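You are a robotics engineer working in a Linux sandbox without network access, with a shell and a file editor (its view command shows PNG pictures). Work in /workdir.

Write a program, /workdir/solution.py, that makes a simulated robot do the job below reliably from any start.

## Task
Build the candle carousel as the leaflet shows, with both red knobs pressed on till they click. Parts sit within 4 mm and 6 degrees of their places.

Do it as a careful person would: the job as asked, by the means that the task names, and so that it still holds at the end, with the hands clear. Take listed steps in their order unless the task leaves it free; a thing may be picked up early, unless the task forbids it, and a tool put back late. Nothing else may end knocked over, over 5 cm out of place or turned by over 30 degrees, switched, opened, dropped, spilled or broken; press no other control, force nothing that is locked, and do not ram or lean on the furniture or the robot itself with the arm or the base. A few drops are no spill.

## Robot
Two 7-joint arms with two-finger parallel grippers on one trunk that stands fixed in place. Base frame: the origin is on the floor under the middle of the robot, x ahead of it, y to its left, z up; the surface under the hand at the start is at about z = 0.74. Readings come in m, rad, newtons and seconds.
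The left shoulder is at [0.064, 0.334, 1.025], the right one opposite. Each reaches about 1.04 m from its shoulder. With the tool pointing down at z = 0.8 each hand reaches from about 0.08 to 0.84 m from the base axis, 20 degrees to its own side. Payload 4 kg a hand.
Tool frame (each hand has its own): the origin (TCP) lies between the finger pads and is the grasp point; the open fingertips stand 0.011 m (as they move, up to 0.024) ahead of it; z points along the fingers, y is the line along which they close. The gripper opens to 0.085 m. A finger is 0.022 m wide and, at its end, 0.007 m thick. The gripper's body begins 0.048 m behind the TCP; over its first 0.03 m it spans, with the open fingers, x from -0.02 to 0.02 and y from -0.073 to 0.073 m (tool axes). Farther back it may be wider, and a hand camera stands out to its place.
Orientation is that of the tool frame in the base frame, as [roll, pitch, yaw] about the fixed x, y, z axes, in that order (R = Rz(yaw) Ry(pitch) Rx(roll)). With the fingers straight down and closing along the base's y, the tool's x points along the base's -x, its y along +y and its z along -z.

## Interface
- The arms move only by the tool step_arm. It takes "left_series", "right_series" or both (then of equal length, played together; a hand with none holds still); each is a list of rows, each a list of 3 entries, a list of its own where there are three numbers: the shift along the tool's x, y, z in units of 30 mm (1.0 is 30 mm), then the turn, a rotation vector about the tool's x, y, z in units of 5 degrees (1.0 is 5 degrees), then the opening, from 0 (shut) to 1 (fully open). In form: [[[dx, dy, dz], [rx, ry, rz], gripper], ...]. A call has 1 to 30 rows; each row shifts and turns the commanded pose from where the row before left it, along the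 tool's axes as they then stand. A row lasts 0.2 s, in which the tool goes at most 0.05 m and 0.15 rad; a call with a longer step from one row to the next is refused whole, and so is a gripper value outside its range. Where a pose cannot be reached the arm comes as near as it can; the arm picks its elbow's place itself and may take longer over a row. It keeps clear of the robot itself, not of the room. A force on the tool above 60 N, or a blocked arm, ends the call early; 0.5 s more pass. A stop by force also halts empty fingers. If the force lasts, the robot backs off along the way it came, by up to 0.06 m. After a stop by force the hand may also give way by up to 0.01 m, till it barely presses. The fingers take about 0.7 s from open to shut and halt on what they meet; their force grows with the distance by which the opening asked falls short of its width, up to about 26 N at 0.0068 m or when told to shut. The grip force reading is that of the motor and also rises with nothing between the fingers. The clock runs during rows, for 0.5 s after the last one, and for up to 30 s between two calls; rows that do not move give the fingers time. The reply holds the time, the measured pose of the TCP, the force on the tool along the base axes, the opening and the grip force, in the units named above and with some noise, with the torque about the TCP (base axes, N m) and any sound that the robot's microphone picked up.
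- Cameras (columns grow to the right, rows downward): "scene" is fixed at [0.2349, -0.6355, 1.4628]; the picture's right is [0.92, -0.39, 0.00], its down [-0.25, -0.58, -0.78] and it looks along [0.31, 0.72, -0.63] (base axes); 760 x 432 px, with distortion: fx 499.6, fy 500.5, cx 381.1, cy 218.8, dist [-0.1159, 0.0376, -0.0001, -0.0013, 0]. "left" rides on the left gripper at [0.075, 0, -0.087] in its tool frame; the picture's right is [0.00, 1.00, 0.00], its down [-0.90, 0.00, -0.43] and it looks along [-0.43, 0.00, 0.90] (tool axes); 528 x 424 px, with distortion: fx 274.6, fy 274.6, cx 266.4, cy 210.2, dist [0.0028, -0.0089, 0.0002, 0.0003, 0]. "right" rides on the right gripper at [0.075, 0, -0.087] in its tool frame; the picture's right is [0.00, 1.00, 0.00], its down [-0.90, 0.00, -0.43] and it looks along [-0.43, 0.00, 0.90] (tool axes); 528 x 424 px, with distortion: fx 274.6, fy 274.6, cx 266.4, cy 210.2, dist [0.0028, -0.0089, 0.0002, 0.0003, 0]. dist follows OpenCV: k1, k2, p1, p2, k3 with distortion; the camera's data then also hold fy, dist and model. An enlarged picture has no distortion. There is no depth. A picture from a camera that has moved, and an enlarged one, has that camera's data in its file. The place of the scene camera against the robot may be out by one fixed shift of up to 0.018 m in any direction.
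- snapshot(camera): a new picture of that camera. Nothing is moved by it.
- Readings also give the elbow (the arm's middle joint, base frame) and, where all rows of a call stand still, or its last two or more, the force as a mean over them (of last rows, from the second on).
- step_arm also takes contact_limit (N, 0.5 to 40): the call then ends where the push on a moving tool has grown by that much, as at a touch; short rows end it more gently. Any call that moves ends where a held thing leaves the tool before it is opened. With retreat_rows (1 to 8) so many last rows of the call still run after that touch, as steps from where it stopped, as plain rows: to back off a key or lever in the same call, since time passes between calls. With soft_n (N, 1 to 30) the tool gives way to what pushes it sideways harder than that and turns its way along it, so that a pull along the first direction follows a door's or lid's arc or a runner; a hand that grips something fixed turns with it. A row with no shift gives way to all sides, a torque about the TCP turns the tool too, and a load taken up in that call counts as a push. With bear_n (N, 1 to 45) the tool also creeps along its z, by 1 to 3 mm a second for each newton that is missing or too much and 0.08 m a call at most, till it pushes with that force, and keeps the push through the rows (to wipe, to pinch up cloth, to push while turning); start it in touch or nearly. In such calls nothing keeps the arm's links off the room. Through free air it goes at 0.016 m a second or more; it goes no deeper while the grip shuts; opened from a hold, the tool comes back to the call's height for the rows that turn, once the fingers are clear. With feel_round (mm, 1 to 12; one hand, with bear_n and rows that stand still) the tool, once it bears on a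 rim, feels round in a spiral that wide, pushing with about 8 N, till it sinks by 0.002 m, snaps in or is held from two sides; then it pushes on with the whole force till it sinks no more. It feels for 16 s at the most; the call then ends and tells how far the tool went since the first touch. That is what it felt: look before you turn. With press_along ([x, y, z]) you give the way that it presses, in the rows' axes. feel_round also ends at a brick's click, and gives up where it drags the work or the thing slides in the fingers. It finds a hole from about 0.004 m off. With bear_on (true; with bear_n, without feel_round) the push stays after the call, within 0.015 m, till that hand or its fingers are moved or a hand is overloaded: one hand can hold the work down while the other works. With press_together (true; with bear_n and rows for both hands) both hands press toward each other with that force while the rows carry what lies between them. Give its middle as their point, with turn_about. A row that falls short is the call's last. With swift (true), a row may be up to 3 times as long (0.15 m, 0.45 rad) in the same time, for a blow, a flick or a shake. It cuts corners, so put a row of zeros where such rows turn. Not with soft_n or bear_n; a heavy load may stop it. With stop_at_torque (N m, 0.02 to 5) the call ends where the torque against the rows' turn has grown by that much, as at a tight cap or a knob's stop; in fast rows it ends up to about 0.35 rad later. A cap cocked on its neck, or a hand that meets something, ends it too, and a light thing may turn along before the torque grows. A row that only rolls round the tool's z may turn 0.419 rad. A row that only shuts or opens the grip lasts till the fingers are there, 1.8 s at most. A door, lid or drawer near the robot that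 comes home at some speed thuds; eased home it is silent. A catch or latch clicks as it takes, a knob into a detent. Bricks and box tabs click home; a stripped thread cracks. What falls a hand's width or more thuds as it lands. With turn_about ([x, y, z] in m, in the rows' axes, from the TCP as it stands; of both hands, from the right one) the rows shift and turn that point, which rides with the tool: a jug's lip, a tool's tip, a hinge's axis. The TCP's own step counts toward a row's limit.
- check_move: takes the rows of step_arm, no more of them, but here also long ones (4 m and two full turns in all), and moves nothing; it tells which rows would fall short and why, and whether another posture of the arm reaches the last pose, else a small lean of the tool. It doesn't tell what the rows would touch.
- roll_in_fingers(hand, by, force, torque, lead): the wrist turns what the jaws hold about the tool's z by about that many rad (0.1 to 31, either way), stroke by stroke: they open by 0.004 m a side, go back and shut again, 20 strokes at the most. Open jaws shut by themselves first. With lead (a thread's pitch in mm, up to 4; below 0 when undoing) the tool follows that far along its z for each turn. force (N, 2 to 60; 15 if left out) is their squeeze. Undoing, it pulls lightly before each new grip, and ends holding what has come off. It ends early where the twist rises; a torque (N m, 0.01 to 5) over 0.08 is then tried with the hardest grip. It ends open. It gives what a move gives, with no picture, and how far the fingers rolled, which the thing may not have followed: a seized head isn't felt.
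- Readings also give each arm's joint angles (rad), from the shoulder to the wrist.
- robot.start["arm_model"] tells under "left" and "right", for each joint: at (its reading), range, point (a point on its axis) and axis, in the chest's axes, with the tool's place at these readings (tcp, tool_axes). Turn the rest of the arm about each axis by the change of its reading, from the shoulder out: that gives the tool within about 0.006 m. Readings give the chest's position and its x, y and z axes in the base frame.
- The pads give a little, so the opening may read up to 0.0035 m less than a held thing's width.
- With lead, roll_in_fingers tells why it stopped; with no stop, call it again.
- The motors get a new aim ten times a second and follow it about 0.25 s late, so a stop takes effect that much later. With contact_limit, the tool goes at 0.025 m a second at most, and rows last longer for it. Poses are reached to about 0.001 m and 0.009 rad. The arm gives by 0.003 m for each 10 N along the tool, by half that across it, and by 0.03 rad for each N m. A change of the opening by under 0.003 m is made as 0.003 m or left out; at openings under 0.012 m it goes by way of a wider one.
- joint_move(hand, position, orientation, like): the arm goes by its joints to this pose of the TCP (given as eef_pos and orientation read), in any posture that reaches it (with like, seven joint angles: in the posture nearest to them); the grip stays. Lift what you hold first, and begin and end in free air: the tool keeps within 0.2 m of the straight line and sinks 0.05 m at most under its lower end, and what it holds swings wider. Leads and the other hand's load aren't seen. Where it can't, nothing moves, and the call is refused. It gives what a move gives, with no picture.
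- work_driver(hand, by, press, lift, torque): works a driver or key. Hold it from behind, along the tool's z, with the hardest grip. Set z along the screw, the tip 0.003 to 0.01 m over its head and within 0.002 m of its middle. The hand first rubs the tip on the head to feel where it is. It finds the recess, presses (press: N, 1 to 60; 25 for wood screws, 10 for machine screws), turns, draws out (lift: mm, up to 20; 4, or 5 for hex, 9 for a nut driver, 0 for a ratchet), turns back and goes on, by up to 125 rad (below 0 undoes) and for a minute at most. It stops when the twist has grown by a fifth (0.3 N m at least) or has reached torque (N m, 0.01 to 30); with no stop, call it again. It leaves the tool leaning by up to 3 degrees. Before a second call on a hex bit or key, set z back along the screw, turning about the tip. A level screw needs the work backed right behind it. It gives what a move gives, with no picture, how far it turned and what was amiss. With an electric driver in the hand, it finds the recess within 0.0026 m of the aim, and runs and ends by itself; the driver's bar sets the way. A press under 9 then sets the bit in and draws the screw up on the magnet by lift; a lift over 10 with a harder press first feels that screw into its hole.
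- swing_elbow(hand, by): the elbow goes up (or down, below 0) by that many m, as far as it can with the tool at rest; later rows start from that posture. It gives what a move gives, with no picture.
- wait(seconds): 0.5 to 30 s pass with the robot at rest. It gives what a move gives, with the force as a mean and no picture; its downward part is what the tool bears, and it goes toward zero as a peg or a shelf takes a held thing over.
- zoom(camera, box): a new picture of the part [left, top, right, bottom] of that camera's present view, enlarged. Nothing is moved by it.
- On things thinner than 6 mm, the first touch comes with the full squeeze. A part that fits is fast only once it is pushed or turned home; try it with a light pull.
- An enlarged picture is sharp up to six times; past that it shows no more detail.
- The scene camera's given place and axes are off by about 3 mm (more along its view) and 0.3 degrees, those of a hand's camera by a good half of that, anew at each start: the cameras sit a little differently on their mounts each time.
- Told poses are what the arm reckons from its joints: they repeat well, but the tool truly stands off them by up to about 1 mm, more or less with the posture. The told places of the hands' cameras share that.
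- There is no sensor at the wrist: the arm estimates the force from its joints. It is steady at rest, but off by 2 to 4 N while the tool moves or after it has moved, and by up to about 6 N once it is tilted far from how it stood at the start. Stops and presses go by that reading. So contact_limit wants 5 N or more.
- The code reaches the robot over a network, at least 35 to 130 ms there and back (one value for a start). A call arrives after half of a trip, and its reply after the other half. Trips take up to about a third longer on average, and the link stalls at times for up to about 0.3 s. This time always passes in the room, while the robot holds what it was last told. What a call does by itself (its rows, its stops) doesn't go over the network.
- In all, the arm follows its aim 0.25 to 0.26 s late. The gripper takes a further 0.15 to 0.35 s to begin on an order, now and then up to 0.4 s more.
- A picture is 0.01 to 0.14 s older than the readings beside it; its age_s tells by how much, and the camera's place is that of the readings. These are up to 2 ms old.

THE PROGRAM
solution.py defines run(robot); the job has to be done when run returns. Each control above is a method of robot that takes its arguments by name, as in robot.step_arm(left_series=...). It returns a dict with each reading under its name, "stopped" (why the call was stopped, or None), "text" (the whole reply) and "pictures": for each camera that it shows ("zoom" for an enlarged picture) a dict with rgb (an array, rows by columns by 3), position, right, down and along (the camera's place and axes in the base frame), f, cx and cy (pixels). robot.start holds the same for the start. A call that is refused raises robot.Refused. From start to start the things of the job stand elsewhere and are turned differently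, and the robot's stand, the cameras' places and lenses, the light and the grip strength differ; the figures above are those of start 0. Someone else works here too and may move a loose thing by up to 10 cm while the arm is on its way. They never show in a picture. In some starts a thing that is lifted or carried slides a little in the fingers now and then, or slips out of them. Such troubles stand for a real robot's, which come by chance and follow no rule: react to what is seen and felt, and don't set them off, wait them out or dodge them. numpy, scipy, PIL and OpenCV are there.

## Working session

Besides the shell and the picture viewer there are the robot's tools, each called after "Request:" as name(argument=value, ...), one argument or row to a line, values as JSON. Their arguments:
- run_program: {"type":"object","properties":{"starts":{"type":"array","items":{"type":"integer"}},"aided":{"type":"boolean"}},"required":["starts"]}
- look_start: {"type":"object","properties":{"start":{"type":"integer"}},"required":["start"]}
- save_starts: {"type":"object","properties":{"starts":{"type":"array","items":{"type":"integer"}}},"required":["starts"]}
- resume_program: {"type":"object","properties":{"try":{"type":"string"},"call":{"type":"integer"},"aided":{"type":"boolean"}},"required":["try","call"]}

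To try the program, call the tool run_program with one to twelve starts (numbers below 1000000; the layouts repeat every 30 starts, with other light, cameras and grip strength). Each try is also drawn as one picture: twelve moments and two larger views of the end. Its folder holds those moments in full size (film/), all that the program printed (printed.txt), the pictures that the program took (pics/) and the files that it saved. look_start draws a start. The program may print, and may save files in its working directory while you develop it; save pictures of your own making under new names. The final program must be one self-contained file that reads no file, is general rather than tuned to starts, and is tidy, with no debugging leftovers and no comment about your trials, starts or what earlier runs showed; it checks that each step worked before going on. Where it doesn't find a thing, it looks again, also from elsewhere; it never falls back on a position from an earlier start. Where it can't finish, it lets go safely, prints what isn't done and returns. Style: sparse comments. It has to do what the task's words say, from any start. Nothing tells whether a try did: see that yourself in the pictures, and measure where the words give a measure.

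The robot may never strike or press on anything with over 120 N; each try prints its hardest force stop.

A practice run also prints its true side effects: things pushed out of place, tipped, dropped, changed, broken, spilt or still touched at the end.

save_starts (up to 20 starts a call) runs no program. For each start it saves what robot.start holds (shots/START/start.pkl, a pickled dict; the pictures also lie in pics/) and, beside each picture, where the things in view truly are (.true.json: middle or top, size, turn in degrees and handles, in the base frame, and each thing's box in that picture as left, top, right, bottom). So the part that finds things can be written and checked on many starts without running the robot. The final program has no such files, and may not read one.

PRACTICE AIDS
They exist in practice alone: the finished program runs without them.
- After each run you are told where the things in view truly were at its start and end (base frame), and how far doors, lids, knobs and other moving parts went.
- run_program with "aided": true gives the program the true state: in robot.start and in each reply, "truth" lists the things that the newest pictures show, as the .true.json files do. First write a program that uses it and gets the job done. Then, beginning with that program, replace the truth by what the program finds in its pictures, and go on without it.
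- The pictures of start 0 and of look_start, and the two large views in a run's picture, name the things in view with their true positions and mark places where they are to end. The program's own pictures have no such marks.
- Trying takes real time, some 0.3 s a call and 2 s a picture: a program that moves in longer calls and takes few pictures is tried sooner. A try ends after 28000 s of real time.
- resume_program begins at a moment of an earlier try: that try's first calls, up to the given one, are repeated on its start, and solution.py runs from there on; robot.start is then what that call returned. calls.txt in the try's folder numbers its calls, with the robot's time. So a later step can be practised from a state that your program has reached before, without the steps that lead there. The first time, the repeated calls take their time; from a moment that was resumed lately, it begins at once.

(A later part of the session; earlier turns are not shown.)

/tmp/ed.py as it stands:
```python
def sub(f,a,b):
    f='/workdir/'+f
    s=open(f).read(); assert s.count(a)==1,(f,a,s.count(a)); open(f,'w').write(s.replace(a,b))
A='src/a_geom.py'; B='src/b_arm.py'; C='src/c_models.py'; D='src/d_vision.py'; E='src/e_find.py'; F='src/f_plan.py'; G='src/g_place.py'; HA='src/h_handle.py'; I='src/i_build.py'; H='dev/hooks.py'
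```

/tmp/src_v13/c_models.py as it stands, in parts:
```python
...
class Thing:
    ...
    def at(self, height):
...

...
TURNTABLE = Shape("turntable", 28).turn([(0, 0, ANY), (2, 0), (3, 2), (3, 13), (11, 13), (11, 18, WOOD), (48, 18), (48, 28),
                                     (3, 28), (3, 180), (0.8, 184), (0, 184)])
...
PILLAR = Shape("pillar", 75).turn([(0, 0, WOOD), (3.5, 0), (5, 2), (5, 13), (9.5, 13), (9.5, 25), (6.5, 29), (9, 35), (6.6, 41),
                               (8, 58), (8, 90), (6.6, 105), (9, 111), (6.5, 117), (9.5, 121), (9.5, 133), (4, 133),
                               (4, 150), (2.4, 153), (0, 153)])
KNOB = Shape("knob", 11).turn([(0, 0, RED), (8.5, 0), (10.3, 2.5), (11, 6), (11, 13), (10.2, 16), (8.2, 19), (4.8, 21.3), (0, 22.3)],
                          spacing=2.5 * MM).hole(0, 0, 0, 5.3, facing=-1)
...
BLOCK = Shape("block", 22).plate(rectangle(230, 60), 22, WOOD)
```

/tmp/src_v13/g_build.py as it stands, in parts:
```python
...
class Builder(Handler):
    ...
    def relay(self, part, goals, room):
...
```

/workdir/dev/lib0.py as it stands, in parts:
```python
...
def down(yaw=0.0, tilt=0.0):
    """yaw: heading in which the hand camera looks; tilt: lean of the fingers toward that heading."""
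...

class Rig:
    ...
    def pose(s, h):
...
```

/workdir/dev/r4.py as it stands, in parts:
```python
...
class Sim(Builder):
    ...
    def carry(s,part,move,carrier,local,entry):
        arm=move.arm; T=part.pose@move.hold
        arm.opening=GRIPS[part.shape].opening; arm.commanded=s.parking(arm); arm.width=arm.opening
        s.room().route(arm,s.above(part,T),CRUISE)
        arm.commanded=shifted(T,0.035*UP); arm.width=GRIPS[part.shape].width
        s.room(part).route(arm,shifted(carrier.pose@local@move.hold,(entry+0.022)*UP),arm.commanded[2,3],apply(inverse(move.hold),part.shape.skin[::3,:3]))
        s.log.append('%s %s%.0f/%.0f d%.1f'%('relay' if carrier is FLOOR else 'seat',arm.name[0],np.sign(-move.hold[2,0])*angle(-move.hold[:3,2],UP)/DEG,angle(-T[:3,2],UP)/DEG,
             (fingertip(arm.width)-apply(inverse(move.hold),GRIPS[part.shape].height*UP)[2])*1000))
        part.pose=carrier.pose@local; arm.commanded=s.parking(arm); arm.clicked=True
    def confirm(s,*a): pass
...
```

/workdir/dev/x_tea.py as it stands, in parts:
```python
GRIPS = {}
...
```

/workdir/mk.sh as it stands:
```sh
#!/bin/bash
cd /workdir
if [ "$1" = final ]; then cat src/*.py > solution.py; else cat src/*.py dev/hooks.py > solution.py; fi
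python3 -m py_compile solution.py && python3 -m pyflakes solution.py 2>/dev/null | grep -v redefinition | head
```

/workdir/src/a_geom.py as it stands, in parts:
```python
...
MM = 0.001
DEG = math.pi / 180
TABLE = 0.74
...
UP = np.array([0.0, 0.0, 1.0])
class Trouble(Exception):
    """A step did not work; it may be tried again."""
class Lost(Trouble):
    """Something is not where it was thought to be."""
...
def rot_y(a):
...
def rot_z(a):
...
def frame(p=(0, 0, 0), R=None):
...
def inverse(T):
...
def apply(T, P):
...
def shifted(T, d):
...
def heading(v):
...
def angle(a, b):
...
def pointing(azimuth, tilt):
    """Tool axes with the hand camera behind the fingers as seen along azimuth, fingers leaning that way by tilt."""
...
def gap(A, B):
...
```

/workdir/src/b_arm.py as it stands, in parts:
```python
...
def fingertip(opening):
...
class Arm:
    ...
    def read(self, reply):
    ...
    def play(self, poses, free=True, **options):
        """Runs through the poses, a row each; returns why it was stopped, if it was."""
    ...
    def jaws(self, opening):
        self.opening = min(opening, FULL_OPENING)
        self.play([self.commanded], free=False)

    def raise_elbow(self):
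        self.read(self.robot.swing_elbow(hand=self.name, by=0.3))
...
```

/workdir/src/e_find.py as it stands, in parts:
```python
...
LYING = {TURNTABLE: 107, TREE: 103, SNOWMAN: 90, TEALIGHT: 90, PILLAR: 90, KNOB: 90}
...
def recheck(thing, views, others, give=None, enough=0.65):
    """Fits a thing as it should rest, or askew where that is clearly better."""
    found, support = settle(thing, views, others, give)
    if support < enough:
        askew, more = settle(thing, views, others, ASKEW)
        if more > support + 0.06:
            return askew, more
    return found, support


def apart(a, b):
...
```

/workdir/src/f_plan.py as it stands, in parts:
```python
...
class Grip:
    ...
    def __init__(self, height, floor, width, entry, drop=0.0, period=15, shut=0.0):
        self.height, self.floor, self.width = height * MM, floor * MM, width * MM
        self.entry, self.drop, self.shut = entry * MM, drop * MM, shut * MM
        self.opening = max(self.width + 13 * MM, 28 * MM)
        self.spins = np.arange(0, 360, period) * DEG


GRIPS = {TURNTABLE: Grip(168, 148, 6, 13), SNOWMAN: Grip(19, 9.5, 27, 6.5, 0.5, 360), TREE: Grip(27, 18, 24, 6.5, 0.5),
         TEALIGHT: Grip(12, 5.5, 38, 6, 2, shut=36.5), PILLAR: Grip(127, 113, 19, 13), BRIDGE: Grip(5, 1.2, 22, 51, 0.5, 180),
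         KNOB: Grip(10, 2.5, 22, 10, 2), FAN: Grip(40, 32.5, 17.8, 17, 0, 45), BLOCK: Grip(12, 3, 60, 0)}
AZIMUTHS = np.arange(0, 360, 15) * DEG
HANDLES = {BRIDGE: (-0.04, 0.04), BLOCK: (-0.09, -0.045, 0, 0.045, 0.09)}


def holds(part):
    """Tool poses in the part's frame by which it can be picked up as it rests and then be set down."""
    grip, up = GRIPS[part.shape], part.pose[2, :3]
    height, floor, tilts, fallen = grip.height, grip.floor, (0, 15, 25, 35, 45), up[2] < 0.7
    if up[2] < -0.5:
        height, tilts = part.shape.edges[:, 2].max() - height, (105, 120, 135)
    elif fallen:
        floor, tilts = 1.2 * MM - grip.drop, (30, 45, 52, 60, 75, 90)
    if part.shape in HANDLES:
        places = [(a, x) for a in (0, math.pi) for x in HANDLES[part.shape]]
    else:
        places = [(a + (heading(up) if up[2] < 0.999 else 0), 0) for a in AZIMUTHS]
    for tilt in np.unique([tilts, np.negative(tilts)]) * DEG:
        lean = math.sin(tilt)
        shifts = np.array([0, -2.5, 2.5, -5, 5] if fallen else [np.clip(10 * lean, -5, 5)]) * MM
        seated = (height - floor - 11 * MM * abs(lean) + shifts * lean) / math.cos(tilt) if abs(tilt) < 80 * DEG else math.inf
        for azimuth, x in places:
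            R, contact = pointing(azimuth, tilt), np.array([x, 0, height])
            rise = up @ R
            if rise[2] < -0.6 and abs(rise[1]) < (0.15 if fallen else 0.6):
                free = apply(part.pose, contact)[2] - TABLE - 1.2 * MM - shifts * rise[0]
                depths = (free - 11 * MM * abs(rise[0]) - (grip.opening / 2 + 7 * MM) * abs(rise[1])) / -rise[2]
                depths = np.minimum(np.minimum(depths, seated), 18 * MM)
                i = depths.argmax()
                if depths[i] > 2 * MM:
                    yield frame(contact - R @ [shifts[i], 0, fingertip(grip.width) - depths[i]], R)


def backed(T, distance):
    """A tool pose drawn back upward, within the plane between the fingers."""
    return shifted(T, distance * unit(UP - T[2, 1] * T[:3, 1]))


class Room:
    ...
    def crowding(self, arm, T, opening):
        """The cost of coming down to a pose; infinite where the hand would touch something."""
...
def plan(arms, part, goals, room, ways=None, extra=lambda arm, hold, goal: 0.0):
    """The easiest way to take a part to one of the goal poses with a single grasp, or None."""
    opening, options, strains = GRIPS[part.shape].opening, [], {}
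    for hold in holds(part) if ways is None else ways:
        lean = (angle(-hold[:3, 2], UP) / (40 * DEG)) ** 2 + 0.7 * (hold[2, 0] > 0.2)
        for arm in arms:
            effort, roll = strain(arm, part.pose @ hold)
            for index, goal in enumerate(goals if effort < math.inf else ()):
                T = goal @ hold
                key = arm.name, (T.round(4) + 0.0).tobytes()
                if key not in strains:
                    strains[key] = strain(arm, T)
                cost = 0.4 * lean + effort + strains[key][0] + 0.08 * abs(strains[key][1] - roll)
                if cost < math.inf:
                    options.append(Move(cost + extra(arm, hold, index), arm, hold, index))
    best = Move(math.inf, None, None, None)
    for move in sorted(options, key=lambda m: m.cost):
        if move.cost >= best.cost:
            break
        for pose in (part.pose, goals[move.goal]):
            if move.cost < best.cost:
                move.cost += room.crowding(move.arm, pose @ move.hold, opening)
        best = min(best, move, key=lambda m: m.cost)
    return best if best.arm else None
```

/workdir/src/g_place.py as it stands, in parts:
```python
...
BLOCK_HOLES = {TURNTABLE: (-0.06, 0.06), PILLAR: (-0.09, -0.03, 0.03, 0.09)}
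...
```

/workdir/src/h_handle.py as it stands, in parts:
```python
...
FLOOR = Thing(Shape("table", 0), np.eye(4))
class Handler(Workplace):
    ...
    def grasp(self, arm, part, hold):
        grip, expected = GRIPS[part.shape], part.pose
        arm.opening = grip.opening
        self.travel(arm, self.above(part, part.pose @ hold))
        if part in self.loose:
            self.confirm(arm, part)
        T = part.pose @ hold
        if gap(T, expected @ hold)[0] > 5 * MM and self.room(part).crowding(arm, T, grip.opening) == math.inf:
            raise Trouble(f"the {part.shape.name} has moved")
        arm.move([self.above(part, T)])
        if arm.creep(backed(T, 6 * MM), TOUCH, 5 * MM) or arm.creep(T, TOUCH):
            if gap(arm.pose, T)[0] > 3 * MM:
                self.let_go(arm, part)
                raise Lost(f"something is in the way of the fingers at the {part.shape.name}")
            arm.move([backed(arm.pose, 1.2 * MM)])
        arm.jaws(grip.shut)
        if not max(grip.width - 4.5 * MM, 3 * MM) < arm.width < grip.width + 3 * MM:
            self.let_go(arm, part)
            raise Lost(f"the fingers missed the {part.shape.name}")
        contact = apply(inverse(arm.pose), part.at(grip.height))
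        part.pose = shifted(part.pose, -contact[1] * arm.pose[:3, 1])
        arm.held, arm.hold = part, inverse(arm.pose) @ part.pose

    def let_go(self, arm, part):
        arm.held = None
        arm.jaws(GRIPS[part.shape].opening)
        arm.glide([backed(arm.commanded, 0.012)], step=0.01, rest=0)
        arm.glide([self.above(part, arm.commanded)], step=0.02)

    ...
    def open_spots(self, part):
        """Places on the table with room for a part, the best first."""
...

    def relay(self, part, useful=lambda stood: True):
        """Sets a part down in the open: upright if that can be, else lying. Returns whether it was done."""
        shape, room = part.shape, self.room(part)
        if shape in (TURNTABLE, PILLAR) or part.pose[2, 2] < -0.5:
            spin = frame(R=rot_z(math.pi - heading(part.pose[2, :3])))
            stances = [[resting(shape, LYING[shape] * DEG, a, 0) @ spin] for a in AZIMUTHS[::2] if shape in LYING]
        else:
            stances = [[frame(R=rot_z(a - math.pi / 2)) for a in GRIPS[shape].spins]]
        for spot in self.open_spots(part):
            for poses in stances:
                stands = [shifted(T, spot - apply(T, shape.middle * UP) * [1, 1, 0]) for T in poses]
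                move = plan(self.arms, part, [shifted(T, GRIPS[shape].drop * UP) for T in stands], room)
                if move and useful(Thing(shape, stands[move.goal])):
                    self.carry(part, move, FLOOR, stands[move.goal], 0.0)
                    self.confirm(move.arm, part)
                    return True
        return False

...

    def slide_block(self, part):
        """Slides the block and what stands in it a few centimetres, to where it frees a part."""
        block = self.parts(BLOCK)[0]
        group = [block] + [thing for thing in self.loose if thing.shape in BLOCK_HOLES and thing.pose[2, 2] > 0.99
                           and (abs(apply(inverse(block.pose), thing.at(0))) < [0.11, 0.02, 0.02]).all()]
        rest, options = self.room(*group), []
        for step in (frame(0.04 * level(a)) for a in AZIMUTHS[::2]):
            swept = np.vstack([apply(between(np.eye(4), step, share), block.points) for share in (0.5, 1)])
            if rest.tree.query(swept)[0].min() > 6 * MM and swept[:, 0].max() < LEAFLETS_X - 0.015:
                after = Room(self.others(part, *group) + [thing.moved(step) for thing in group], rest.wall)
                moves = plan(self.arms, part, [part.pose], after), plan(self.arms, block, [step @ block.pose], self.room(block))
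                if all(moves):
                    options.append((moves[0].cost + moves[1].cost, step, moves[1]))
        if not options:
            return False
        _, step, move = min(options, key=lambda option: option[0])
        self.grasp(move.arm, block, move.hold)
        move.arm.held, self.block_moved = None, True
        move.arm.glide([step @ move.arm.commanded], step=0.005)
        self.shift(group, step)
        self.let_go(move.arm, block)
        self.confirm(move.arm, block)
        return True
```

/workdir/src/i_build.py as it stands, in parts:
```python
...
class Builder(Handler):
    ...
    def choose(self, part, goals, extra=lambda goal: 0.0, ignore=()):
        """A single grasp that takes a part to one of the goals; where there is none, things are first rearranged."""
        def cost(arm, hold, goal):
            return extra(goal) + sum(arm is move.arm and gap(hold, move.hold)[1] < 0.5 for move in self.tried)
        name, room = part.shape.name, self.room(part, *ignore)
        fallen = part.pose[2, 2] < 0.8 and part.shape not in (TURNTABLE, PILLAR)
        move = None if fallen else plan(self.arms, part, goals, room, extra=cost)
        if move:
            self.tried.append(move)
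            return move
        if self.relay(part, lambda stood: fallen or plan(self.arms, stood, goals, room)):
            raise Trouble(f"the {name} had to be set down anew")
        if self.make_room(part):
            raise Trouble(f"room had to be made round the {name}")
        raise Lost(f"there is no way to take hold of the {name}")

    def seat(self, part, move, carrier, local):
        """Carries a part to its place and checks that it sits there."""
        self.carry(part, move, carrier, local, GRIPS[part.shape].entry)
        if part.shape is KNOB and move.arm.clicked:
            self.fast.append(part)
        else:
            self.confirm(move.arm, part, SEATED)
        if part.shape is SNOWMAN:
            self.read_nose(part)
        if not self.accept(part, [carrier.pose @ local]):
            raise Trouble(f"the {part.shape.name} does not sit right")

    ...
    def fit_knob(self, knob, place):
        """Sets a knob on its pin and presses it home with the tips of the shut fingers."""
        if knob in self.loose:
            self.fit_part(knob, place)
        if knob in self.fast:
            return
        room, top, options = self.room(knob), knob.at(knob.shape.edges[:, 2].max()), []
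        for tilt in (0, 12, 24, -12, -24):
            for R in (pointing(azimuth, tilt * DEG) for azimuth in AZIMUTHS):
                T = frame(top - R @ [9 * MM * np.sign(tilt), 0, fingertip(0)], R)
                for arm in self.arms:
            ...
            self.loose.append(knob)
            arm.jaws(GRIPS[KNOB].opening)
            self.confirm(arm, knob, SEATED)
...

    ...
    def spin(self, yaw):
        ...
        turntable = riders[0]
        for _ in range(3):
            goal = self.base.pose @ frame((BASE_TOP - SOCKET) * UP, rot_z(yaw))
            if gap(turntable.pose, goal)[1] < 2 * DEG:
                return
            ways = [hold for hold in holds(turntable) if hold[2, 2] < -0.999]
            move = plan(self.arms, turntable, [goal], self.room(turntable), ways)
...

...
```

```bash
cd /workdir && PYTHONPATH=/tmp python3 - <<'E'
from ed import *
sub(F,"shut=36.5","shut=34.5")
sub(F,'''        self.opening = max(self.width + 13 * MM, 28 * MM)
''','')
s=open('/workdir/'+F).read()
a=s.index('def holds'); b=s.index('def backed')
s=s[:a]+'''def opening_for(part):
    width = GRIPS[part.shape].width
    return max(width + 13 * MM, 28 * MM) if part.pose[2, 2] > 0.7 else width + 9 * MM


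def holds(part):
    """Tool poses in the part's frame by which it can be picked up as it rests and then be set down."""
    grip, up = GRIPS[part.shape], part.pose[2, :3]
    fallen, flipped = up[2] < 0.7, up[2] < -0.5
    if part.shape in HANDLES:
        places = [(a, x) for a in (0, math.pi) for x in HANDLES[part.shape]]
    else:
        places = [(a + (heading(up) if up[2] < 0.999 else 0), 0) for a in AZIMUTHS]
    if flipped:
        ways = [(part.shape.edges[:, 2].max() - grip.height, tilt) for tilt in (105, 120, 135, 150, 180)]
    elif fallen:
        ways = [(height, tilt) for height in FALLEN_HEIGHTS.get(part.shape, [grip.height]) for tilt in (45, 52, 60, 75, 90)]
    else:
        ways = [(grip.height, tilt) for tilt in (0, 15, 25, 35, 45)]
    for height, tilt in sorted({(height, side * tilt * DEG) for height, tilt in ways for side in (-1, 1)}):
        shifts = np.array([0, -2.5, 2.5, -5, 5] if fallen else [np.clip(10 * math.sin(tilt), -5, 5)]) * MM
        # The hand's lean when the part is set down, and the room under the pads then.
        lean = tilt - flipped * math.copysign(math.pi / 2, tilt)
        under = (grip.width / 2 if flipped else height) - (1.2 * MM - grip.drop if fallen else grip.floor)
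        under = under - 11 * MM * abs(math.sin(lean)) + shifts * math.sin(lean)
        seated = under / math.cos(lean) if abs(lean) < 80 * DEG else math.inf
        for azimuth, x in places:
            R, contact = pointing(azimuth, tilt), np.array([x, 0, height])
            rise = up @ R
            if rise[2] < -0.6 and abs(rise[1]) < (0.15 if fallen else 0.6):
                free = apply(part.pose, contact)[2] - TABLE - 1.2 * MM - shifts * rise[0]
                depths = (free - 11 * MM * abs(rise[0]) - (opening_for(part) / 2 + 7 * MM) * abs(rise[1])) / -rise[2]
                depths = np.minimum(np.minimum(depths, seated), 18 * MM)
                i = depths.argmax()
                if depths[i] > 2 * MM:
                    yield frame(contact - R @ [shifts[i], 0, fingertip(grip.width) - depths[i]], R)


def is_down(part):
    """Whether a part has fallen over and can be stood up on the table."""
    return part.pose[2, 2] < 0.8 and part.shape not in (TURNTABLE, PILLAR)


def attitudes(part, righted):
    """Ways to set a part down: as it rests now or, if righted, a step nearer to upright."""
    shape, up = part.shape, part.pose[2, :3]
    if shape is PILLAR or (righted and up[2] < -0.5 and shape in LYING):
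        R = rot_y(LYING[shape] * DEG) @ rot_z(math.pi - heading(up))
    elif righted or up[2] > 0.99:
        return [rot_z(a - math.pi / 2) for a in GRIPS[shape].spins]
    else:
        R = part.pose[:3, :3]
    return [rot_z(a) @ R for a in AZIMUTHS[::2]]


def standing(shape, R, spot):
    """The pose of a shape that touches the table, turned by R, with its middle over a spot."""
    x, y = (spot - R[:, 2] * shape.middle)[:2]
    return frame([x, y, TABLE - (shape.edges[:, :3] @ R[2]).min()], R)


'''+s[b:]
open('/workdir/'+F,'w').write(s)
sub(F,'''HANDLES = {''','''FALLEN_HEIGHTS = {TURNTABLE: (0.075, 0.12), PILLAR: (0.019, 0.074, 0.127)}
HANDLES = {''')
sub(F,"opening, options, strains = GRIPS[part.shape].opening, [], {}","opening, options, strains = opening_for(part), [], {}")
sub(HA,'''        arm.opening = grip.opening
''','''        arm.opening = opening_for(part)
''')
sub(HA,"crowding(arm, T, grip.opening)","crowding(arm, T, arm.opening)")
sub(HA,"arm.jaws(GRIPS[part.shape].opening)","arm.jaws(opening_for(part))")
sub(I,"arm.jaws(GRIPS[KNOB].opening)","arm.jaws(opening_for(knob))")
sub(HA,"contact = apply(inverse(arm.pose), part.at(grip.height))","contact = apply(inverse(arm.pose), part.at(hold[2, 3]))")
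sub(B,'''        self.play([self.commanded], free=False)

    def raise''','''        for _ in range(3):
            if not self.play([self.commanded], free=False):
                break

    def raise''')
sub(E,'''    if support < enough:
''','''    if support < enough and thing.pose[2, 3] > TABLE + 3 * MM:
''')
s=open('/workdir/'+HA).read()
a=s.index('    def relay'); b=s.index('    def slide_block')
s=s[:a]+'''    def relay(self, part, righted=False, useful=lambda stood: True):
        """Sets a part down in the open, in a way that is useful. Returns whether it was done."""
        room, lift = self.room(part), GRIPS[part.shape].drop * UP
        for spot in self.open_spots(part):
            stands = [standing(part.shape, R, spot) for R in attitudes(part, righted)]
            while stands:
                move = plan(self.arms, part, [shifted(T, lift) for T in stands], room)
                if move is None:
                    break
                stand = stands[move.goal]
                if useful(Thing(part.shape, stand)):
                    self.carry(part, move, FLOOR, stand, 0.0)
                    self.confirm(move.arm, part)
                    return True
                stands = [T for T in stands if angle(T[:3, 2], stand[:3, 2]) > 0.1]
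        return False

    def takeable(self, part, room):
        return plan(self.arms, part, [part.pose], room)

    def make_room(self, part):
        """Moves a neighbour that hems a part in. Returns whether it was done."""
        for other in sorted(self.loose, key=lambda thing: apart(thing, part))[1:4]:
            if other.shape not in (BLOCK, *BLOCK_HOLES) and self.takeable(part, self.room(part, other)):
                if self.relay(other, useful=lambda stood: apart(stood, part) > apart(other, part) + 0.05):
                    return True
        return not self.block_moved and self.slide_block(part)

'''+s[b:]
open('/workdir/'+HA,'w').write(s)
sub(HA,"moves = plan(self.arms, part, [part.pose], after), plan","moves = self.takeable(part, after), plan")
s=open('/workdir/'+I).read()
a=s.index('        name, room = part'); b=s.index('    def seat')
s=s[:a]+'''
        def onward(thing, dearest):
            stands = [standing(thing.shape, R, thing.middle) for R in attitudes(thing, True)] if is_down(thing) else goals
            move = plan(self.arms, thing, stands, room, extra=cost)
            return move if move and (move.cost < dearest or is_down(thing)) else None
        name, room = part.shape.name, self.room(part, *ignore)
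        if self.takeable(part, room):
            if is_down(part) and self.relay(part, True):
                raise Trouble(f"the {name} had to be righted")
            for dearest in (3, math.inf):
                move = not is_down(part) and onward(part, dearest)
                if move:
                    self.tried.append(move)
                    return move
                if self.relay(part, useful=lambda stood: onward(stood, dearest)):
                    raise Trouble(f"the {name} had to be set down anew")
        elif self.make_room(part):
            raise Trouble(f"room had to be made round the {name}")
        raise Lost(f"there is no way to take hold of the {name}")

'''+s[b:]
open('/workdir/'+I,'w').write(s)
sub(I,'''        def cost(arm, hold, goal):
            return extra(goal) + sum(arm is move.arm and gap(hold, move.hold)[1] < 0.5 for move in self.tried)
''','''        def cost(arm, hold, goal):
            return extra(goal) + sum(0.7 * (arm is move.arm and gap(hold, move.hold)[1] < 0.5) for move in self.tried)
''')
sub(I,'''            stands = [standing(thing.shape, R, thing.middle) for R in attitudes(thing, True)] if is_down(thing) else goals
            move = plan(self.arms, thing, stands, room, extra=cost)
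            return move if move and (move.cost < dearest or is_down(thing)) else None
''','''            if is_down(thing):
                spot, lift = thing.middle, GRIPS[thing.shape].drop * UP
                return plan(self.arms, thing, [shifted(standing(thing.shape, R, spot), lift) for R in attitudes(thing, True)], room)
            move = plan(self.arms, thing, goals, room, extra=cost)
            return move if move and move.cost < dearest else None
''')
E
sed -i 's/arm.opening=GRIPS\[part.shape\].opening/arm.opening=opening_for(part)/; s/(fingertip(arm.width)-apply(inverse(move.hold),GRIPS\[part.shape\].height\*UP)\[2\])\*1000/move.hold[2,3]*1000/; s/ d%.1f/ h%.0f/' dev/r4.py
./mk.sh; cd dev; (OMP_NUM_THREADS=1 timeout 500 python3 r5.py 0 48 > r5.log 2>&1 &) ; OMP_NUM_THREADS=1 timeout 500 python3 r5.py 1 48 > r5b.log 2>&1; sleep 20; cat r5.log r5b.log | sort | cut -c1-190
```

```text
knob 170 1 [ 586. -382.  751.] 137 58 ok ['relay r135/35 h-3', 'relay r45/45 h25', 'seat r15/15 h28'] 0 1s
knob 170 1 [ 612. -238.  751.] -12 27 ok ['relay r150/24 h-7', 'relay r135/35 h-3', 'relay r45/45 h25', 'seat r0/0 h26'] 0 2s
knob 170 1 [ 707. -185.  751.] -100 10 FAIL there is no way to take hold of the knob [] 0 37s
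knob 170 11 [ 610. -305.  751.] 66 16 ok ['slide', 'relay r135/35 h-3', 'relay r45/45 h25', 'seat r0/0 h26'] 0 3s
knob 170 11 [ 616. -155.  751.] -87 23 ok ['relay r-150/20 h-4', 'relay r45/45 h25', 'seat r0/0 h26'] 0 1s
knob 170 12 [544. -59. 751.] 180 19 ok ['relay l120/50 h-0', 'relay r-52/38 h23', 'seat l0/0 h26'] 0 0s
knob 170 12 [587. -98. 751.] 17 18 ok ['relay l150/40 h-7', 'relay r-150/20 h-4', 'relay l45/45 h25', 'seat r0/0 h26'] 0 3s
knob 170 15 [455. 209. 751.] -41 30 ok ['relay r135/35 h-3', 'relay l-52/38 h23', 'seat l0/0 h26'] 0 1s
knob 170 16 [ 450. -118.  751.] 47 100 ok ['relay l135/35 h-3', 'relay l60/30 h22', 'relay l45/45 h25', 'seat r0/0 h26'] 0 2s
knob 170 19 [431. -68. 751.] -21 103 ok ['relay r120/50 h-0', 'relay r45/45 h25', 'seat r0/0 h26'] 0 0s
knob 170 8 [506. 102. 751.] 156 11 ok ['relay r120/50 h-0', 'relay l45/45 h25', 'seat l0/0 h26'] 0 0s
knob 170 8 [546. -38. 751.] -8 47 ok ['relay r-150/20 h-4', 'relay r45/45 h25', 'seat l0/0 h26'] 0 1s
knob 90 10 [503. -44. 751.] 134 43 ok ['relay r45/45 h25', 'seat r0/0 h26'] 0 0s
knob 90 12 [510.  27. 751.] -174 10 ok ['relay r-52/38 h23', 'seat l0/0 h26'] 0 0s
knob 90 14 [ 490. -237.  751.] 48 121 ok ['relay l-52/38 h23', 'seat r0/0 h26'] 0 0s
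knob 90 18 [473. -41. 751.] -12 44 ok ['relay r60/30 h22', 'relay r45/45 h25', 'seat r0/0 h26'] 0 2s
knob 90 18 [474.  14. 751.] -125 29 ok ['relay l45/45 h25', 'seat r0/0 h26'] 0 0s
knob 90 18 [492. -59. 751.] 81 36 ok ['relay r75/15 h17', 'relay l45/45 h25', 'seat r0/0 h26'] 0 2s
knob 90 19 [ 447. -145.  751.] 167 107 ok ['relay l45/45 h25', 'seat r0/0 h26'] 0 0s
knob 90 4 [ 560. -101.  751.] -96 74 ok ['relay r45/45 h25', 'seat l0/0 h26'] 0 0s
knob 90 7 [ 512. -299.  751.] -159 68 ok ['relay r90/0 h10', 'relay r-52/38 h23', 'seat r15/15 h28'] 0 1s
knob 90 7 [ 518. -190.  751.] -47 76 ok ['relay r45/45 h25', 'seat l15/15 h28'] 0 0s
knob 90 8 [582. -78. 751.] -63 12 ok ['relay r45/45 h25', 'seat l0/0 h26'] 0 0s
knob 90 9 [504.  -7. 751.] -50 11 FAIL there is no way to take hold of the knob [] 0 19s
pillar 90 1 [ 628. -214.  750.] -169 18 ok ['seat l45/45 h136'] 0 0s
pillar 90 11 [ 603. -172.  750.] 105 17 ok ['seat l45/45 h83'] 0 0s
pillar 90 13 [ 468. -244.  750.] -74 33 ok ['seat r45/45 h136'] 0 0s
pillar 90 13 [506. 223. 750.] 30 17 ok ['seat l52/38 h81'] 0 0s
pillar 90 16 [ 611. -321.  750.] 82 18 ok ['seat r45/45 h83'] 0 0s
pillar 90 16 [ 725. -180.  750.] -66 9 FAIL there is no way to take hold of the pillar [] 0 6s
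pillar 90 17 [ 591. -184.  750.] -76 12 ok ['seat r60/30 h79'] 0 0s
pillar 90 17 [606. -55. 750.] -15 14 ok ['seat r90/0 h127'] 0 0s
pillar 90 17 [642. -79. 750.] -22 7 ok ['seat r75/15 h74'] 0 0s
pillar 90 17 [673. -45. 750.] -167 7 ok ['relay l52/38 h26', 'seat l45/45 h83'] 0 1s
pillar 90 18 [ 595. -170.  750.] 78 10 ok ['seat r60/30 h79'] 0 1s
pillar 90 2 [ 695. -161.  750.] 101 10 ok ['seat l45/45 h136'] 0 0s
pillar 90 2 [733.   3. 750.] 83 14 FAIL there is no way to take hold of the pillar [] 0 9s
pillar 90 5 [ 587. -295.  750.] 147 23 ok ['seat l45/45 h136'] 0 0s
pillar 90 5 [ 597. -341.  750.] -160 8 ok ['seat r60/30 h132'] 0 0s
pillar 90 5 [ 603. -299.  750.] 102 48 ok ['seat l52/38 h81'] 0 0s
pillar 90 6 [ 553. -182.  750.] -30 47 ok ['seat r60/30 h79'] 0 0s
pillar 90 6 [ 634. -215.  750.] 80 19 ok ['seat l52/38 h81'] 0 0s
pillar 90 7 [ 606. -165.  750.] 27 11 ok ['seat r-75/15 h74'] 0 0s
pillar 90 9 [ 598. -244.  750.] -83 18 ok ['seat r60/30 h79'] 0 0s
pillar 90 9 [ 729. -225.  750.] -69 31 FAIL there is no way to take hold of the pillar [] 0 9s
snowman 90 1 [ 588. -221.  753.] -20 25 ok ['relay r75/15 h17', 'relay r-52/38 h24', 'seat r35/35 h35'] 0 7s
snowman 90 12 [ 516. -203.  753.] 93 55 ok ['relay r75/15 h17', 'relay l45/45 h25', 'seat l35/35 h35'] 0 2s
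snowman 90 13 [507. -32. 753.] -178 48 ok ['relay l45/45 h25', 'seat l35/35 h35'] 0 3s
snowman 90 18 [ 456. -143.  753.] 4 51 ok ['relay r-52/38 h24', 'seat l35/35 h35'] 0 3s
snowman 90 19 [ 729. -193.  753.] 134 9 ok ['relay r45/45 h25', 'seat r35/35 h35'] 0 3s
snowman 90 19 [ 743. -230.  753.] 88 40 FAIL there is no way to take hold of the snowman [] 0 13s
snowman 90 2 [ 461. -138.  753.] 91 57 ok ['relay l45/45 h25', 'seat l35/35 h35'] 0 2s
snowman 90 3 [ 531. -170.  753.] -165 7 ok ['relay l45/45 h25', 'seat r35/35 h35'] 0 5s
snowman 90 5 [ 518. -199.  753.] 154 33 ok ['relay l45/45 h25', 'seat r25/25 h35'] 0 10s
snowman 90 7 [ 629. -184.  753.] -157 7 ok ['relay l45/45 h25', 'seat l35/35 h35'] 0 4s
snowman 90 7 [ 691. -160.  753.] 165 7 ok ['relay l25/25 h44', 'relay l-52/38 h24', 'seat l35/35 h35'] 0 4s
snowman 90 9 [ 573. -154.  753.] -78 7 ok ['relay r90/0 h19', 'relay r45/45 h25', 'seat l35/35 h35'] 0 5s
tealight 180 10 [552. 183. 740.] -6 32 ok ['relay l-150/30 h-10', 'relay l45/45 h23', 'seat l15/15 h30'] 0 1s
tealight 180 12 [511. 134. 740.] -85 25 ok ['relay r-150/30 h-10', 'relay r60/30 h22', 'relay r45/45 h23', 'seat r15/15 h30'] 0 3s
tealight 180 16 [492. -47. 740.] 80 26 ok ['relay l135/45 h-9', 'relay r60/30 h22', 'relay r45/45 h23', 'seat r15/15 h30'] 0 2s
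tealight 180 17 [504.  27. 740.] -107 14 ok ['relay l135/45 h-9', 'relay l135/45 h-9', 'relay r45/45 h23', 'seat r0/0 h28'] 0 6s
tealight 180 18 [477.  39. 740.] 155 21 ok ['relay r135/45 h-9', 'relay l45/45 h23', 'seat l15/15 h30'] 0 1s
tealight 180 2 [503.  32. 740.] -155 47 ok ['relay l135/45 h-9', 'relay r-52/38 h24', 'seat r0/0 h28'] 0 1s
tealight 180 4 [518. 175. 740.] 19 13 ok ['relay r135/45 h-9', 'relay l135/45 h-9', 'relay l45/45 h23', 'seat l0/0 h28'] 0 5s
tealight 180 5 [567.  85. 740.] -75 29 ok ['relay l135/45 h-9', 'relay l135/45 h-9', 'relay l75/15 h16', 'relay l-60/30 h22', 'seat l25/25 h31'] 0 11s
tealight 180 5 [597. 103. 740.] -131 42 ok ['relay l135/45 h-9', 'relay l75/15 h16', 'relay l-60/30 h22', 'relay l0/0 h28', 'seat r25/25 h31'] 0 4s
tealight 180 9 [482.  23. 740.] -2 32 ok ['relay l135/45 h-9', 'relay l135/45 h-9', 'relay l45/45 h23', 'seat r0/0 h28'] 0 12s
tealight 180 9 [548. 103. 740.] -112 35 ok ['relay r135/45 h-9', 'relay r45/45 h23', 'seat l15/15 h30'] 0 1s
tree 103 1 [ 602. -242.  753.] 40 26 ok ['relay r75/28 h26', 'relay r-60/43 h30', 'seat r35/35 h44'] 0 4s
tree 103 12 [ 476. -170.  753.] 9 61 ok ['relay r-60/43 h30', 'seat l35/35 h44'] 0 5s
tree 103 13 [ 436. -262.  753.] 12 73 ok ['relay r-60/43 h30', 'seat l35/35 h44'] 0 5s
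tree 103 15 [ 628. -149.  753.] -88 25 FAIL there is no way to take hold of the tree [] 0 13s
tree 103 18 [ 560. -237.  753.] 39 7 ok ['relay r-75/28 h26', 'relay r-60/43 h30', 'seat r35/35 h44'] 0 4s
tree 103 2 [475. 212. 753.] -71 8 ok ['relay l0/0 h28', 'relay l-60/43 h30', 'seat l35/35 h44'] 0 4s
tree 103 3 [ 569. -123.  753.] 10 17 ok ['relay r-90/13 h22', 'relay r-60/43 h30', 'seat r35/35 h44'] 0 2s
tree 103 5 [ 545. -388.  753.] -83 13 ok ['relay r0/0 h26', 'relay r-60/43 h30', 'seat r35/35 h44'] 0 3s
tree 103 9 [ 502. -142.  753.] -91 27 ok ['relay r-60/43 h30', 'seat l35/35 h44'] 0 4s
tree 103 9 [ 540. -250.  753.] -116 69 ok ['relay r-60/43 h30', 'seat l35/35 h44'] 0 5s
tree 103 9 [452. -93. 753.] 26 29 ok ['relay l75/28 h26', 'relay l-60/43 h30', 'seat l35/35 h44'] 0 5s
turntable 107 10 [ 567. -106.  787.] 134 19 ok ['seat r60/47 h78'] 0 0s
turntable 107 10 [ 568. -210.  787.] -124 7 ok ['seat r-60/47 h78'] 0 0s
turntable 107 11 [ 572. -200.  787.] 114 9 ok ['seat r75/32 h117'] 0 0s
turntable 107 13 [ 457. -161.  787.] -66 10 ok ['seat r60/47 h121'] 0 0s
turntable 107 13 [538. -82. 787.] 5 34 ok ['seat r-90/17 h115'] 0 0s
turntable 107 16 [ 537. -161.  787.] -62 14 ok ['seat r60/47 h78'] 0 0s
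turntable 107 17 [ 560. -128.  787.] 123 16 ok ['seat r60/47 h78'] 0 0s
turntable 107 18 [ 725. -102.  787.] -161 23 ok ['seat l60/47 h121'] 0 0s
turntable 107 3 [591. -69. 787.] -68 9 ok ['relay r90/17 h75', 'seat r60/47 h78'] 0 1s
turntable 107 7 [ 583. -407.  787.] 152 14 ok ['seat r-75/32 h77'] 0 0s
turntable 107 7 [ 614. -506.  787.] -88 34 ok ['seat r75/32 h117'] 0 0s
turntable 107 9 [ 539. -138.  787.] -9 8 FAIL there is no way to take hold of the turntable [] 0 13s
```

```bash
cd /workdir && ls && wc -l src/*.py dev/hooks.py && cat mk.sh && cat dev/hooks.py && ls /tmp/ed.py
```

```text
__pycache__
dev
lg.sh
mk.sh
mont.py
pics
runs
shots
show_starts.py
solution.py
src
start0
  124 src/a_geom.py
  213 src/b_arm.py
  185 src/c_models.py
  232 src/d_vision.py
  204 src/e_find.py
  200 src/f_plan.py
  216 src/g_place.py
  185 src/h_handle.py
  208 src/i_build.py
  133 dev/hooks.py
 1900 total
#!/bin/bash
cd /workdir
if [ "$1" = final ]; then cat src/*.py > solution.py; else cat src/*.py dev/hooks.py > solution.py; fi
python3 -m py_compile solution.py && python3 -m pyflakes solution.py 2>/dev/null | grep -v redefinition | head


# ======== development hooks
import builtins, pickle, time, traceback
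_log = open("log.txt", "w")
np.set_printoptions(precision=1, suppress=True, linewidth=220)
G = dict(clock=0.0, truth=[], calls=0, B=None, text="")
KEEP = []
NAMES = {'carousel base': BASE, 'carousel turntable': TURNTABLE, 'turned fir tree': TREE, 'turned snowman': SNOWMAN, 'carousel pillar': PILLAR,
         'carousel bridge': BRIDGE, 'carousel fan': FAN, 'carousel tealight': TEALIGHT, 'ball knob': KNOB, 'spindle block': BLOCK}
def log(*a): builtins.print("%6.1f #%d" % (G["clock"], G["calls"]), *a, file=_log, flush=True)
def print(*a): log("PRINT", *a); builtins.print(*a)
class Spy:
    def __init__(s, r): s.r = r; s.start = r.start; s.Refused = r.Refused
    def __getattr__(s, n):
        f = getattr(s.r, n)
        def call(**k):
            fake = False
            if n == "step_arm" and G.get("drop") is not None:
                key = G["droparm"].name + "_series"
                if key in k:
                    rows = k[key]
                    if G["drop"] < len(rows):
                        wide = (G["droparm"].width + 0.012) / 0.085
                        k[key] = [[r[0], r[1], r[2] if i < G["drop"] else wide] for i, r in enumerate(rows[:G["drop"] + 3])]
                        k[key] = (k[key] + [[[0, 0, 0], [0, 0, 0], wide]] * 4)[:30]; fake = True; G["drop"] = None
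                    else: G["drop"] -= len(rows)
            rep = f(**k)
            if fake: rep = dict(rep, text=rep["text"] + "\nFAKE left the tool", stopped="fake drop")
            G["calls"] += 1; G["clock"] = rep.get("clock", G["clock"]); G["rep"] = rep
            if n == "zoom": G["truth"] = rep.get("truth") or []
            extra = [l for l in rep["text"].split("\n") if not l.startswith(("clock", "left_", "right_", "chest", "stops so far", "stopped in")) and "joints allow" not in l] if n != "zoom" else []
            if rep.get("stopped") or any(l.strip() for l in extra): log("   reply", n, (rep.get("stopped") or "")[:75], "|", " / ".join(extra)[:400])
            return rep
        return call
def vs_truth(t):
    mid = t.at(t.shape.edges[:, 2].max() / 2)
    c = [x for x in G["truth"] if NAMES.get(x["name"]) is t.shape]
    if not c: return ""
    x = min(c, key=lambda x: norm(mid - x["centre"]))
    return "truth d%s tilt %.1f/%d yaw %.0f/%.0f" % ((mid - x["centre"]) * 1000, angle(t.pose[:3, 2], UP) / DEG, x["tilt"], heading(t.pose[:3, 0]) / DEG, x["yaw"])
_picture = Arm.tile
def picture(self, low, high):
    v = _picture(self, low, high); B = G["B"]
    fr = sys._getframe(1)
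    while fr.f_code.co_name in ("picture", "<listcomp>"): fr = fr.f_back
    v.k = dict(pic=dict(rgb=cv2.imencode(".png", v.rgb)[1], f=v.f, centre=v.centre, told=v.told), hand=self.name, pose=self.pose, width=self.width, n=G["calls"],
               clock=G["clock"], truth=G["truth"], tag=fr.f_code.co_name, arm=self)
    KEEP.append(v.k); G["view"] = v; note(v)
    return v
def note(v):
    B = G["B"]; a = v.arm
    v.k.update(cal=(a.camera_error, a.offset, a.table_colour), held=a.held and (B.built + B.loose).index(a.held),
               nbuilt=len(B.built), things=[(t.shape.name, t.pose) for t in B.built + B.loose])
import sys
Arm.tile = picture
def wrapm(cls, name, after=None, before=None):
    f = getattr(cls, name)
    def g(self, *a, **k):
        st = before(self, *a, **k) if before else None
        try: r = f(self, *a, **k)
        except Trouble as e:
            log("   !", name, e, G["sups"][:8] if name in ("confirm", "measure") else ""); raise
        if after: after(self, r, st, *a, **k)
        return r
    setattr(cls, name, g)
_fit = fit
def fit(*a, **k):
    D, s = _fit(*a, **k); G.setdefault("sups", []).append(round(float(s), 2)); return D, s
_verify = verify
def verify(*a, **k):
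    t, s = _verify(*a, **k); G["sure"] = s; return t, s
_plan = plan
def plan(arms, part, *a, **k):
    t0 = time.process_time(); m = _plan(arms, part, *a, **k)
    log("plan", part.shape.name, m and "%s tilt %.0f cost %.2f goal %d" % (m.arm.name, math.asin(-m.hold[2, 0]) / DEG, m.cost, m.goal), "cpu %.1f" % (time.process_time() - t0))
    return m
def b_confirm(s, arm, thing, *a): G["sups"] = []; return thing.pose
def a_confirm(s, r, st, arm, thing, *a):
    note(r); m = thing.shape.middle * UP
    log("  confirm", thing.shape.name, G["sups"][-1], "moved", (thing.at(thing.shape.middle) - apply(st, m)) * 1000, "%.1f deg" % (gap(st, thing.pose)[1] / DEG), vs_truth(thing))
wrapm(Workplace, "confirm", a_confirm, b_confirm)
def b_measure(s, arm, carrier, seat): G["sups"] = []; return arm.hold, carrier.pose
def a_measure(s, r, st, arm, carrier, seat):
    note(G["view"]); p = arm.held; h = GRIPS[p.shape].height * UP
    seat = carrier.pose @ inverse(st[1]) @ seat
    log("  measure", p.shape.name, G["sups"], "in hand", (apply(arm.hold, h) - apply(st[0], h)) * 1000, rotvec(arm.hold[:3, :3] @ st[0][:3, :3].T) / DEG,
        "carrier", (carrier.pose - st[1])[:3, 3] * 1000, "%.1f" % (wrap(heading(carrier.pose[:3, 0]) - heading(st[1][:3, 0])) / DEG),
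        "off seat", (p.pose - seat)[:3, 3] * 1000, vs_truth(p), "| carrier", vs_truth(carrier) if carrier is not FLOOR else "")
wrapm(Handler, "measure", a_measure, b_measure)
def a_survey(s, r, st, *a):
    for t in s.built + s.loose: log("  survey", t.shape.name, t.pose[:3, 3] * 1000, "tilt %.0f" % (angle(t.pose[:3, 2], UP) / DEG))
    log("  SURVEY changed:", [(t.shape.name, "MISSING" if t.pose[2, 3] < 0 else "%s %.0f" % (t.pose[:3, 3] * 1000, angle(t.pose[:3, 2], UP) / DEG)) for t in s.built + s.loose if t.pose[2, 3] < 0 or (st[t][2, 3] > 0 and gap(st[t], t.pose)[0] > 0.004)], "views", len(KEEP))
wrapm(Workplace, "survey", a_survey, lambda s, *a: {t: t.pose for t in s.built + s.loose})
def a_cal(s, r, st):
    for a in s.arms: log("  cal", a.name, a.camera_error[:3, 3] * 1000, rotvec(a.camera_error[:3, :3]) * 1000, a.offset * 1000)
wrapm(Workplace, "first_survey", a_cal)
wrapm(Arm, "creep", lambda s, r, st, T, *a, **k: log("  creep", r, "off", (s.pose - T)[:3, 3] * 1000, "dF", s.force - st), lambda s, *a, **k: s.force)
wrapm(Arm, "jaws", lambda s, r, st, o: log("  jaws %.1f -> %.1f" % (o * 1000, s.width * 1000), "grip %.1f" % G["rep"].get(s.name + "_grasp_force", 0), "dF", s.force - st), lambda s, *a, **k: s.force)
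wrapm(Arm, "press", lambda s, r, st: log("  press", s.clicked, (s.pose - st)[:3, 3] * 1000, s.force, "trace", G.pop("trace")), lambda s: (G.update(trace=[], t0=s.pose), s.pose)[1])
wrapm(Arm, "read", lambda s, r, st, rep: G["trace"].append("%s %.0fN" % ((s.pose - G["t0"])[:3, 3] * 1000, s.force[2])) if "trace" in G else None)
wrapm(Workplace, "drive", lambda s, r, st, arm, goal, part=None: log("  drive", arm.name, goal[:3, 3] * 1000, "err", (arm.pose - goal)[:3, 3] * 1000, "%.1f deg" % (gap(arm.pose, goal)[1] / DEG), "dq7 %.2f" % (arm.joints[6] - arm.slack(goal)[1])) if VERBOSE else None)
wrapm(Builder, "accept", lambda s, r, st, part, *a: log("SEATED", part.shape.name) if r else None)
def b_seat(s, part, move, *a):
    if part.shape.name in DROPS and part not in G.setdefault("dropped", []):
        G["dropped"].append(part); G["next_drop"] = True
wrapm(Builder, "seat", None, b_seat)
def a_grasp(s, r, st, arm, part, hold):
    if G.pop("next_drop", None):
        G["drop"] = int(np.random.default_rng(int(abs(arm.pose[0, 3]) * 1e7)).integers(5, 30)); G["droparm"] = arm
wrapm(Handler, "grasp", a_grasp)
wrapm(Handler, "lower", lambda *a: G.update(drop=None))
wrapm(Handler, "relay", lambda s, r, st, part, *a: log("RELAY", part.shape.name, r))
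wrapm(Handler, "slide_block", lambda s, r, st, part: log("SLIDE", r))
DROPS = ()
wrapm(Workplace, "look_round", lambda s, r, st, arm, t: (note(G["view"]), log("  look_round", r, t.shape.name, t.pose[:3, 3] * 1000, vs_truth(t))))
wrapm(Builder, "spin", lambda s, r, st, yaw: log("SPUN %.0f" % (yaw / DEG), vs_truth(s.riders()[0])))
_with_nose = with_nose
def with_nose(*a):
    t = _with_nose(*a); log("  nose", vs_truth(t)); return t
_init = Workplace.__init__
def init(self, robot): _init(self, robot); G["B"] = self
Workplace.__init__ = init
VERBOSE = False
_run = run
def run(robot):
    try: _run(Spy(robot))
    except Exception: log(traceback.format_exc()); builtins.print("CRASH", traceback.format_exc()[-300:])
    for k in KEEP:
        a = k.pop("arm")
        if k["tag"] in ("overview", "circle"): k["cal"] = (a.camera_error, a.offset, a.table_colour)
    pickle.dump(KEEP, open("keep.pkl", "wb"))
    log("END cpu %.0f" % time.process_time())
/tmp/ed.py
```

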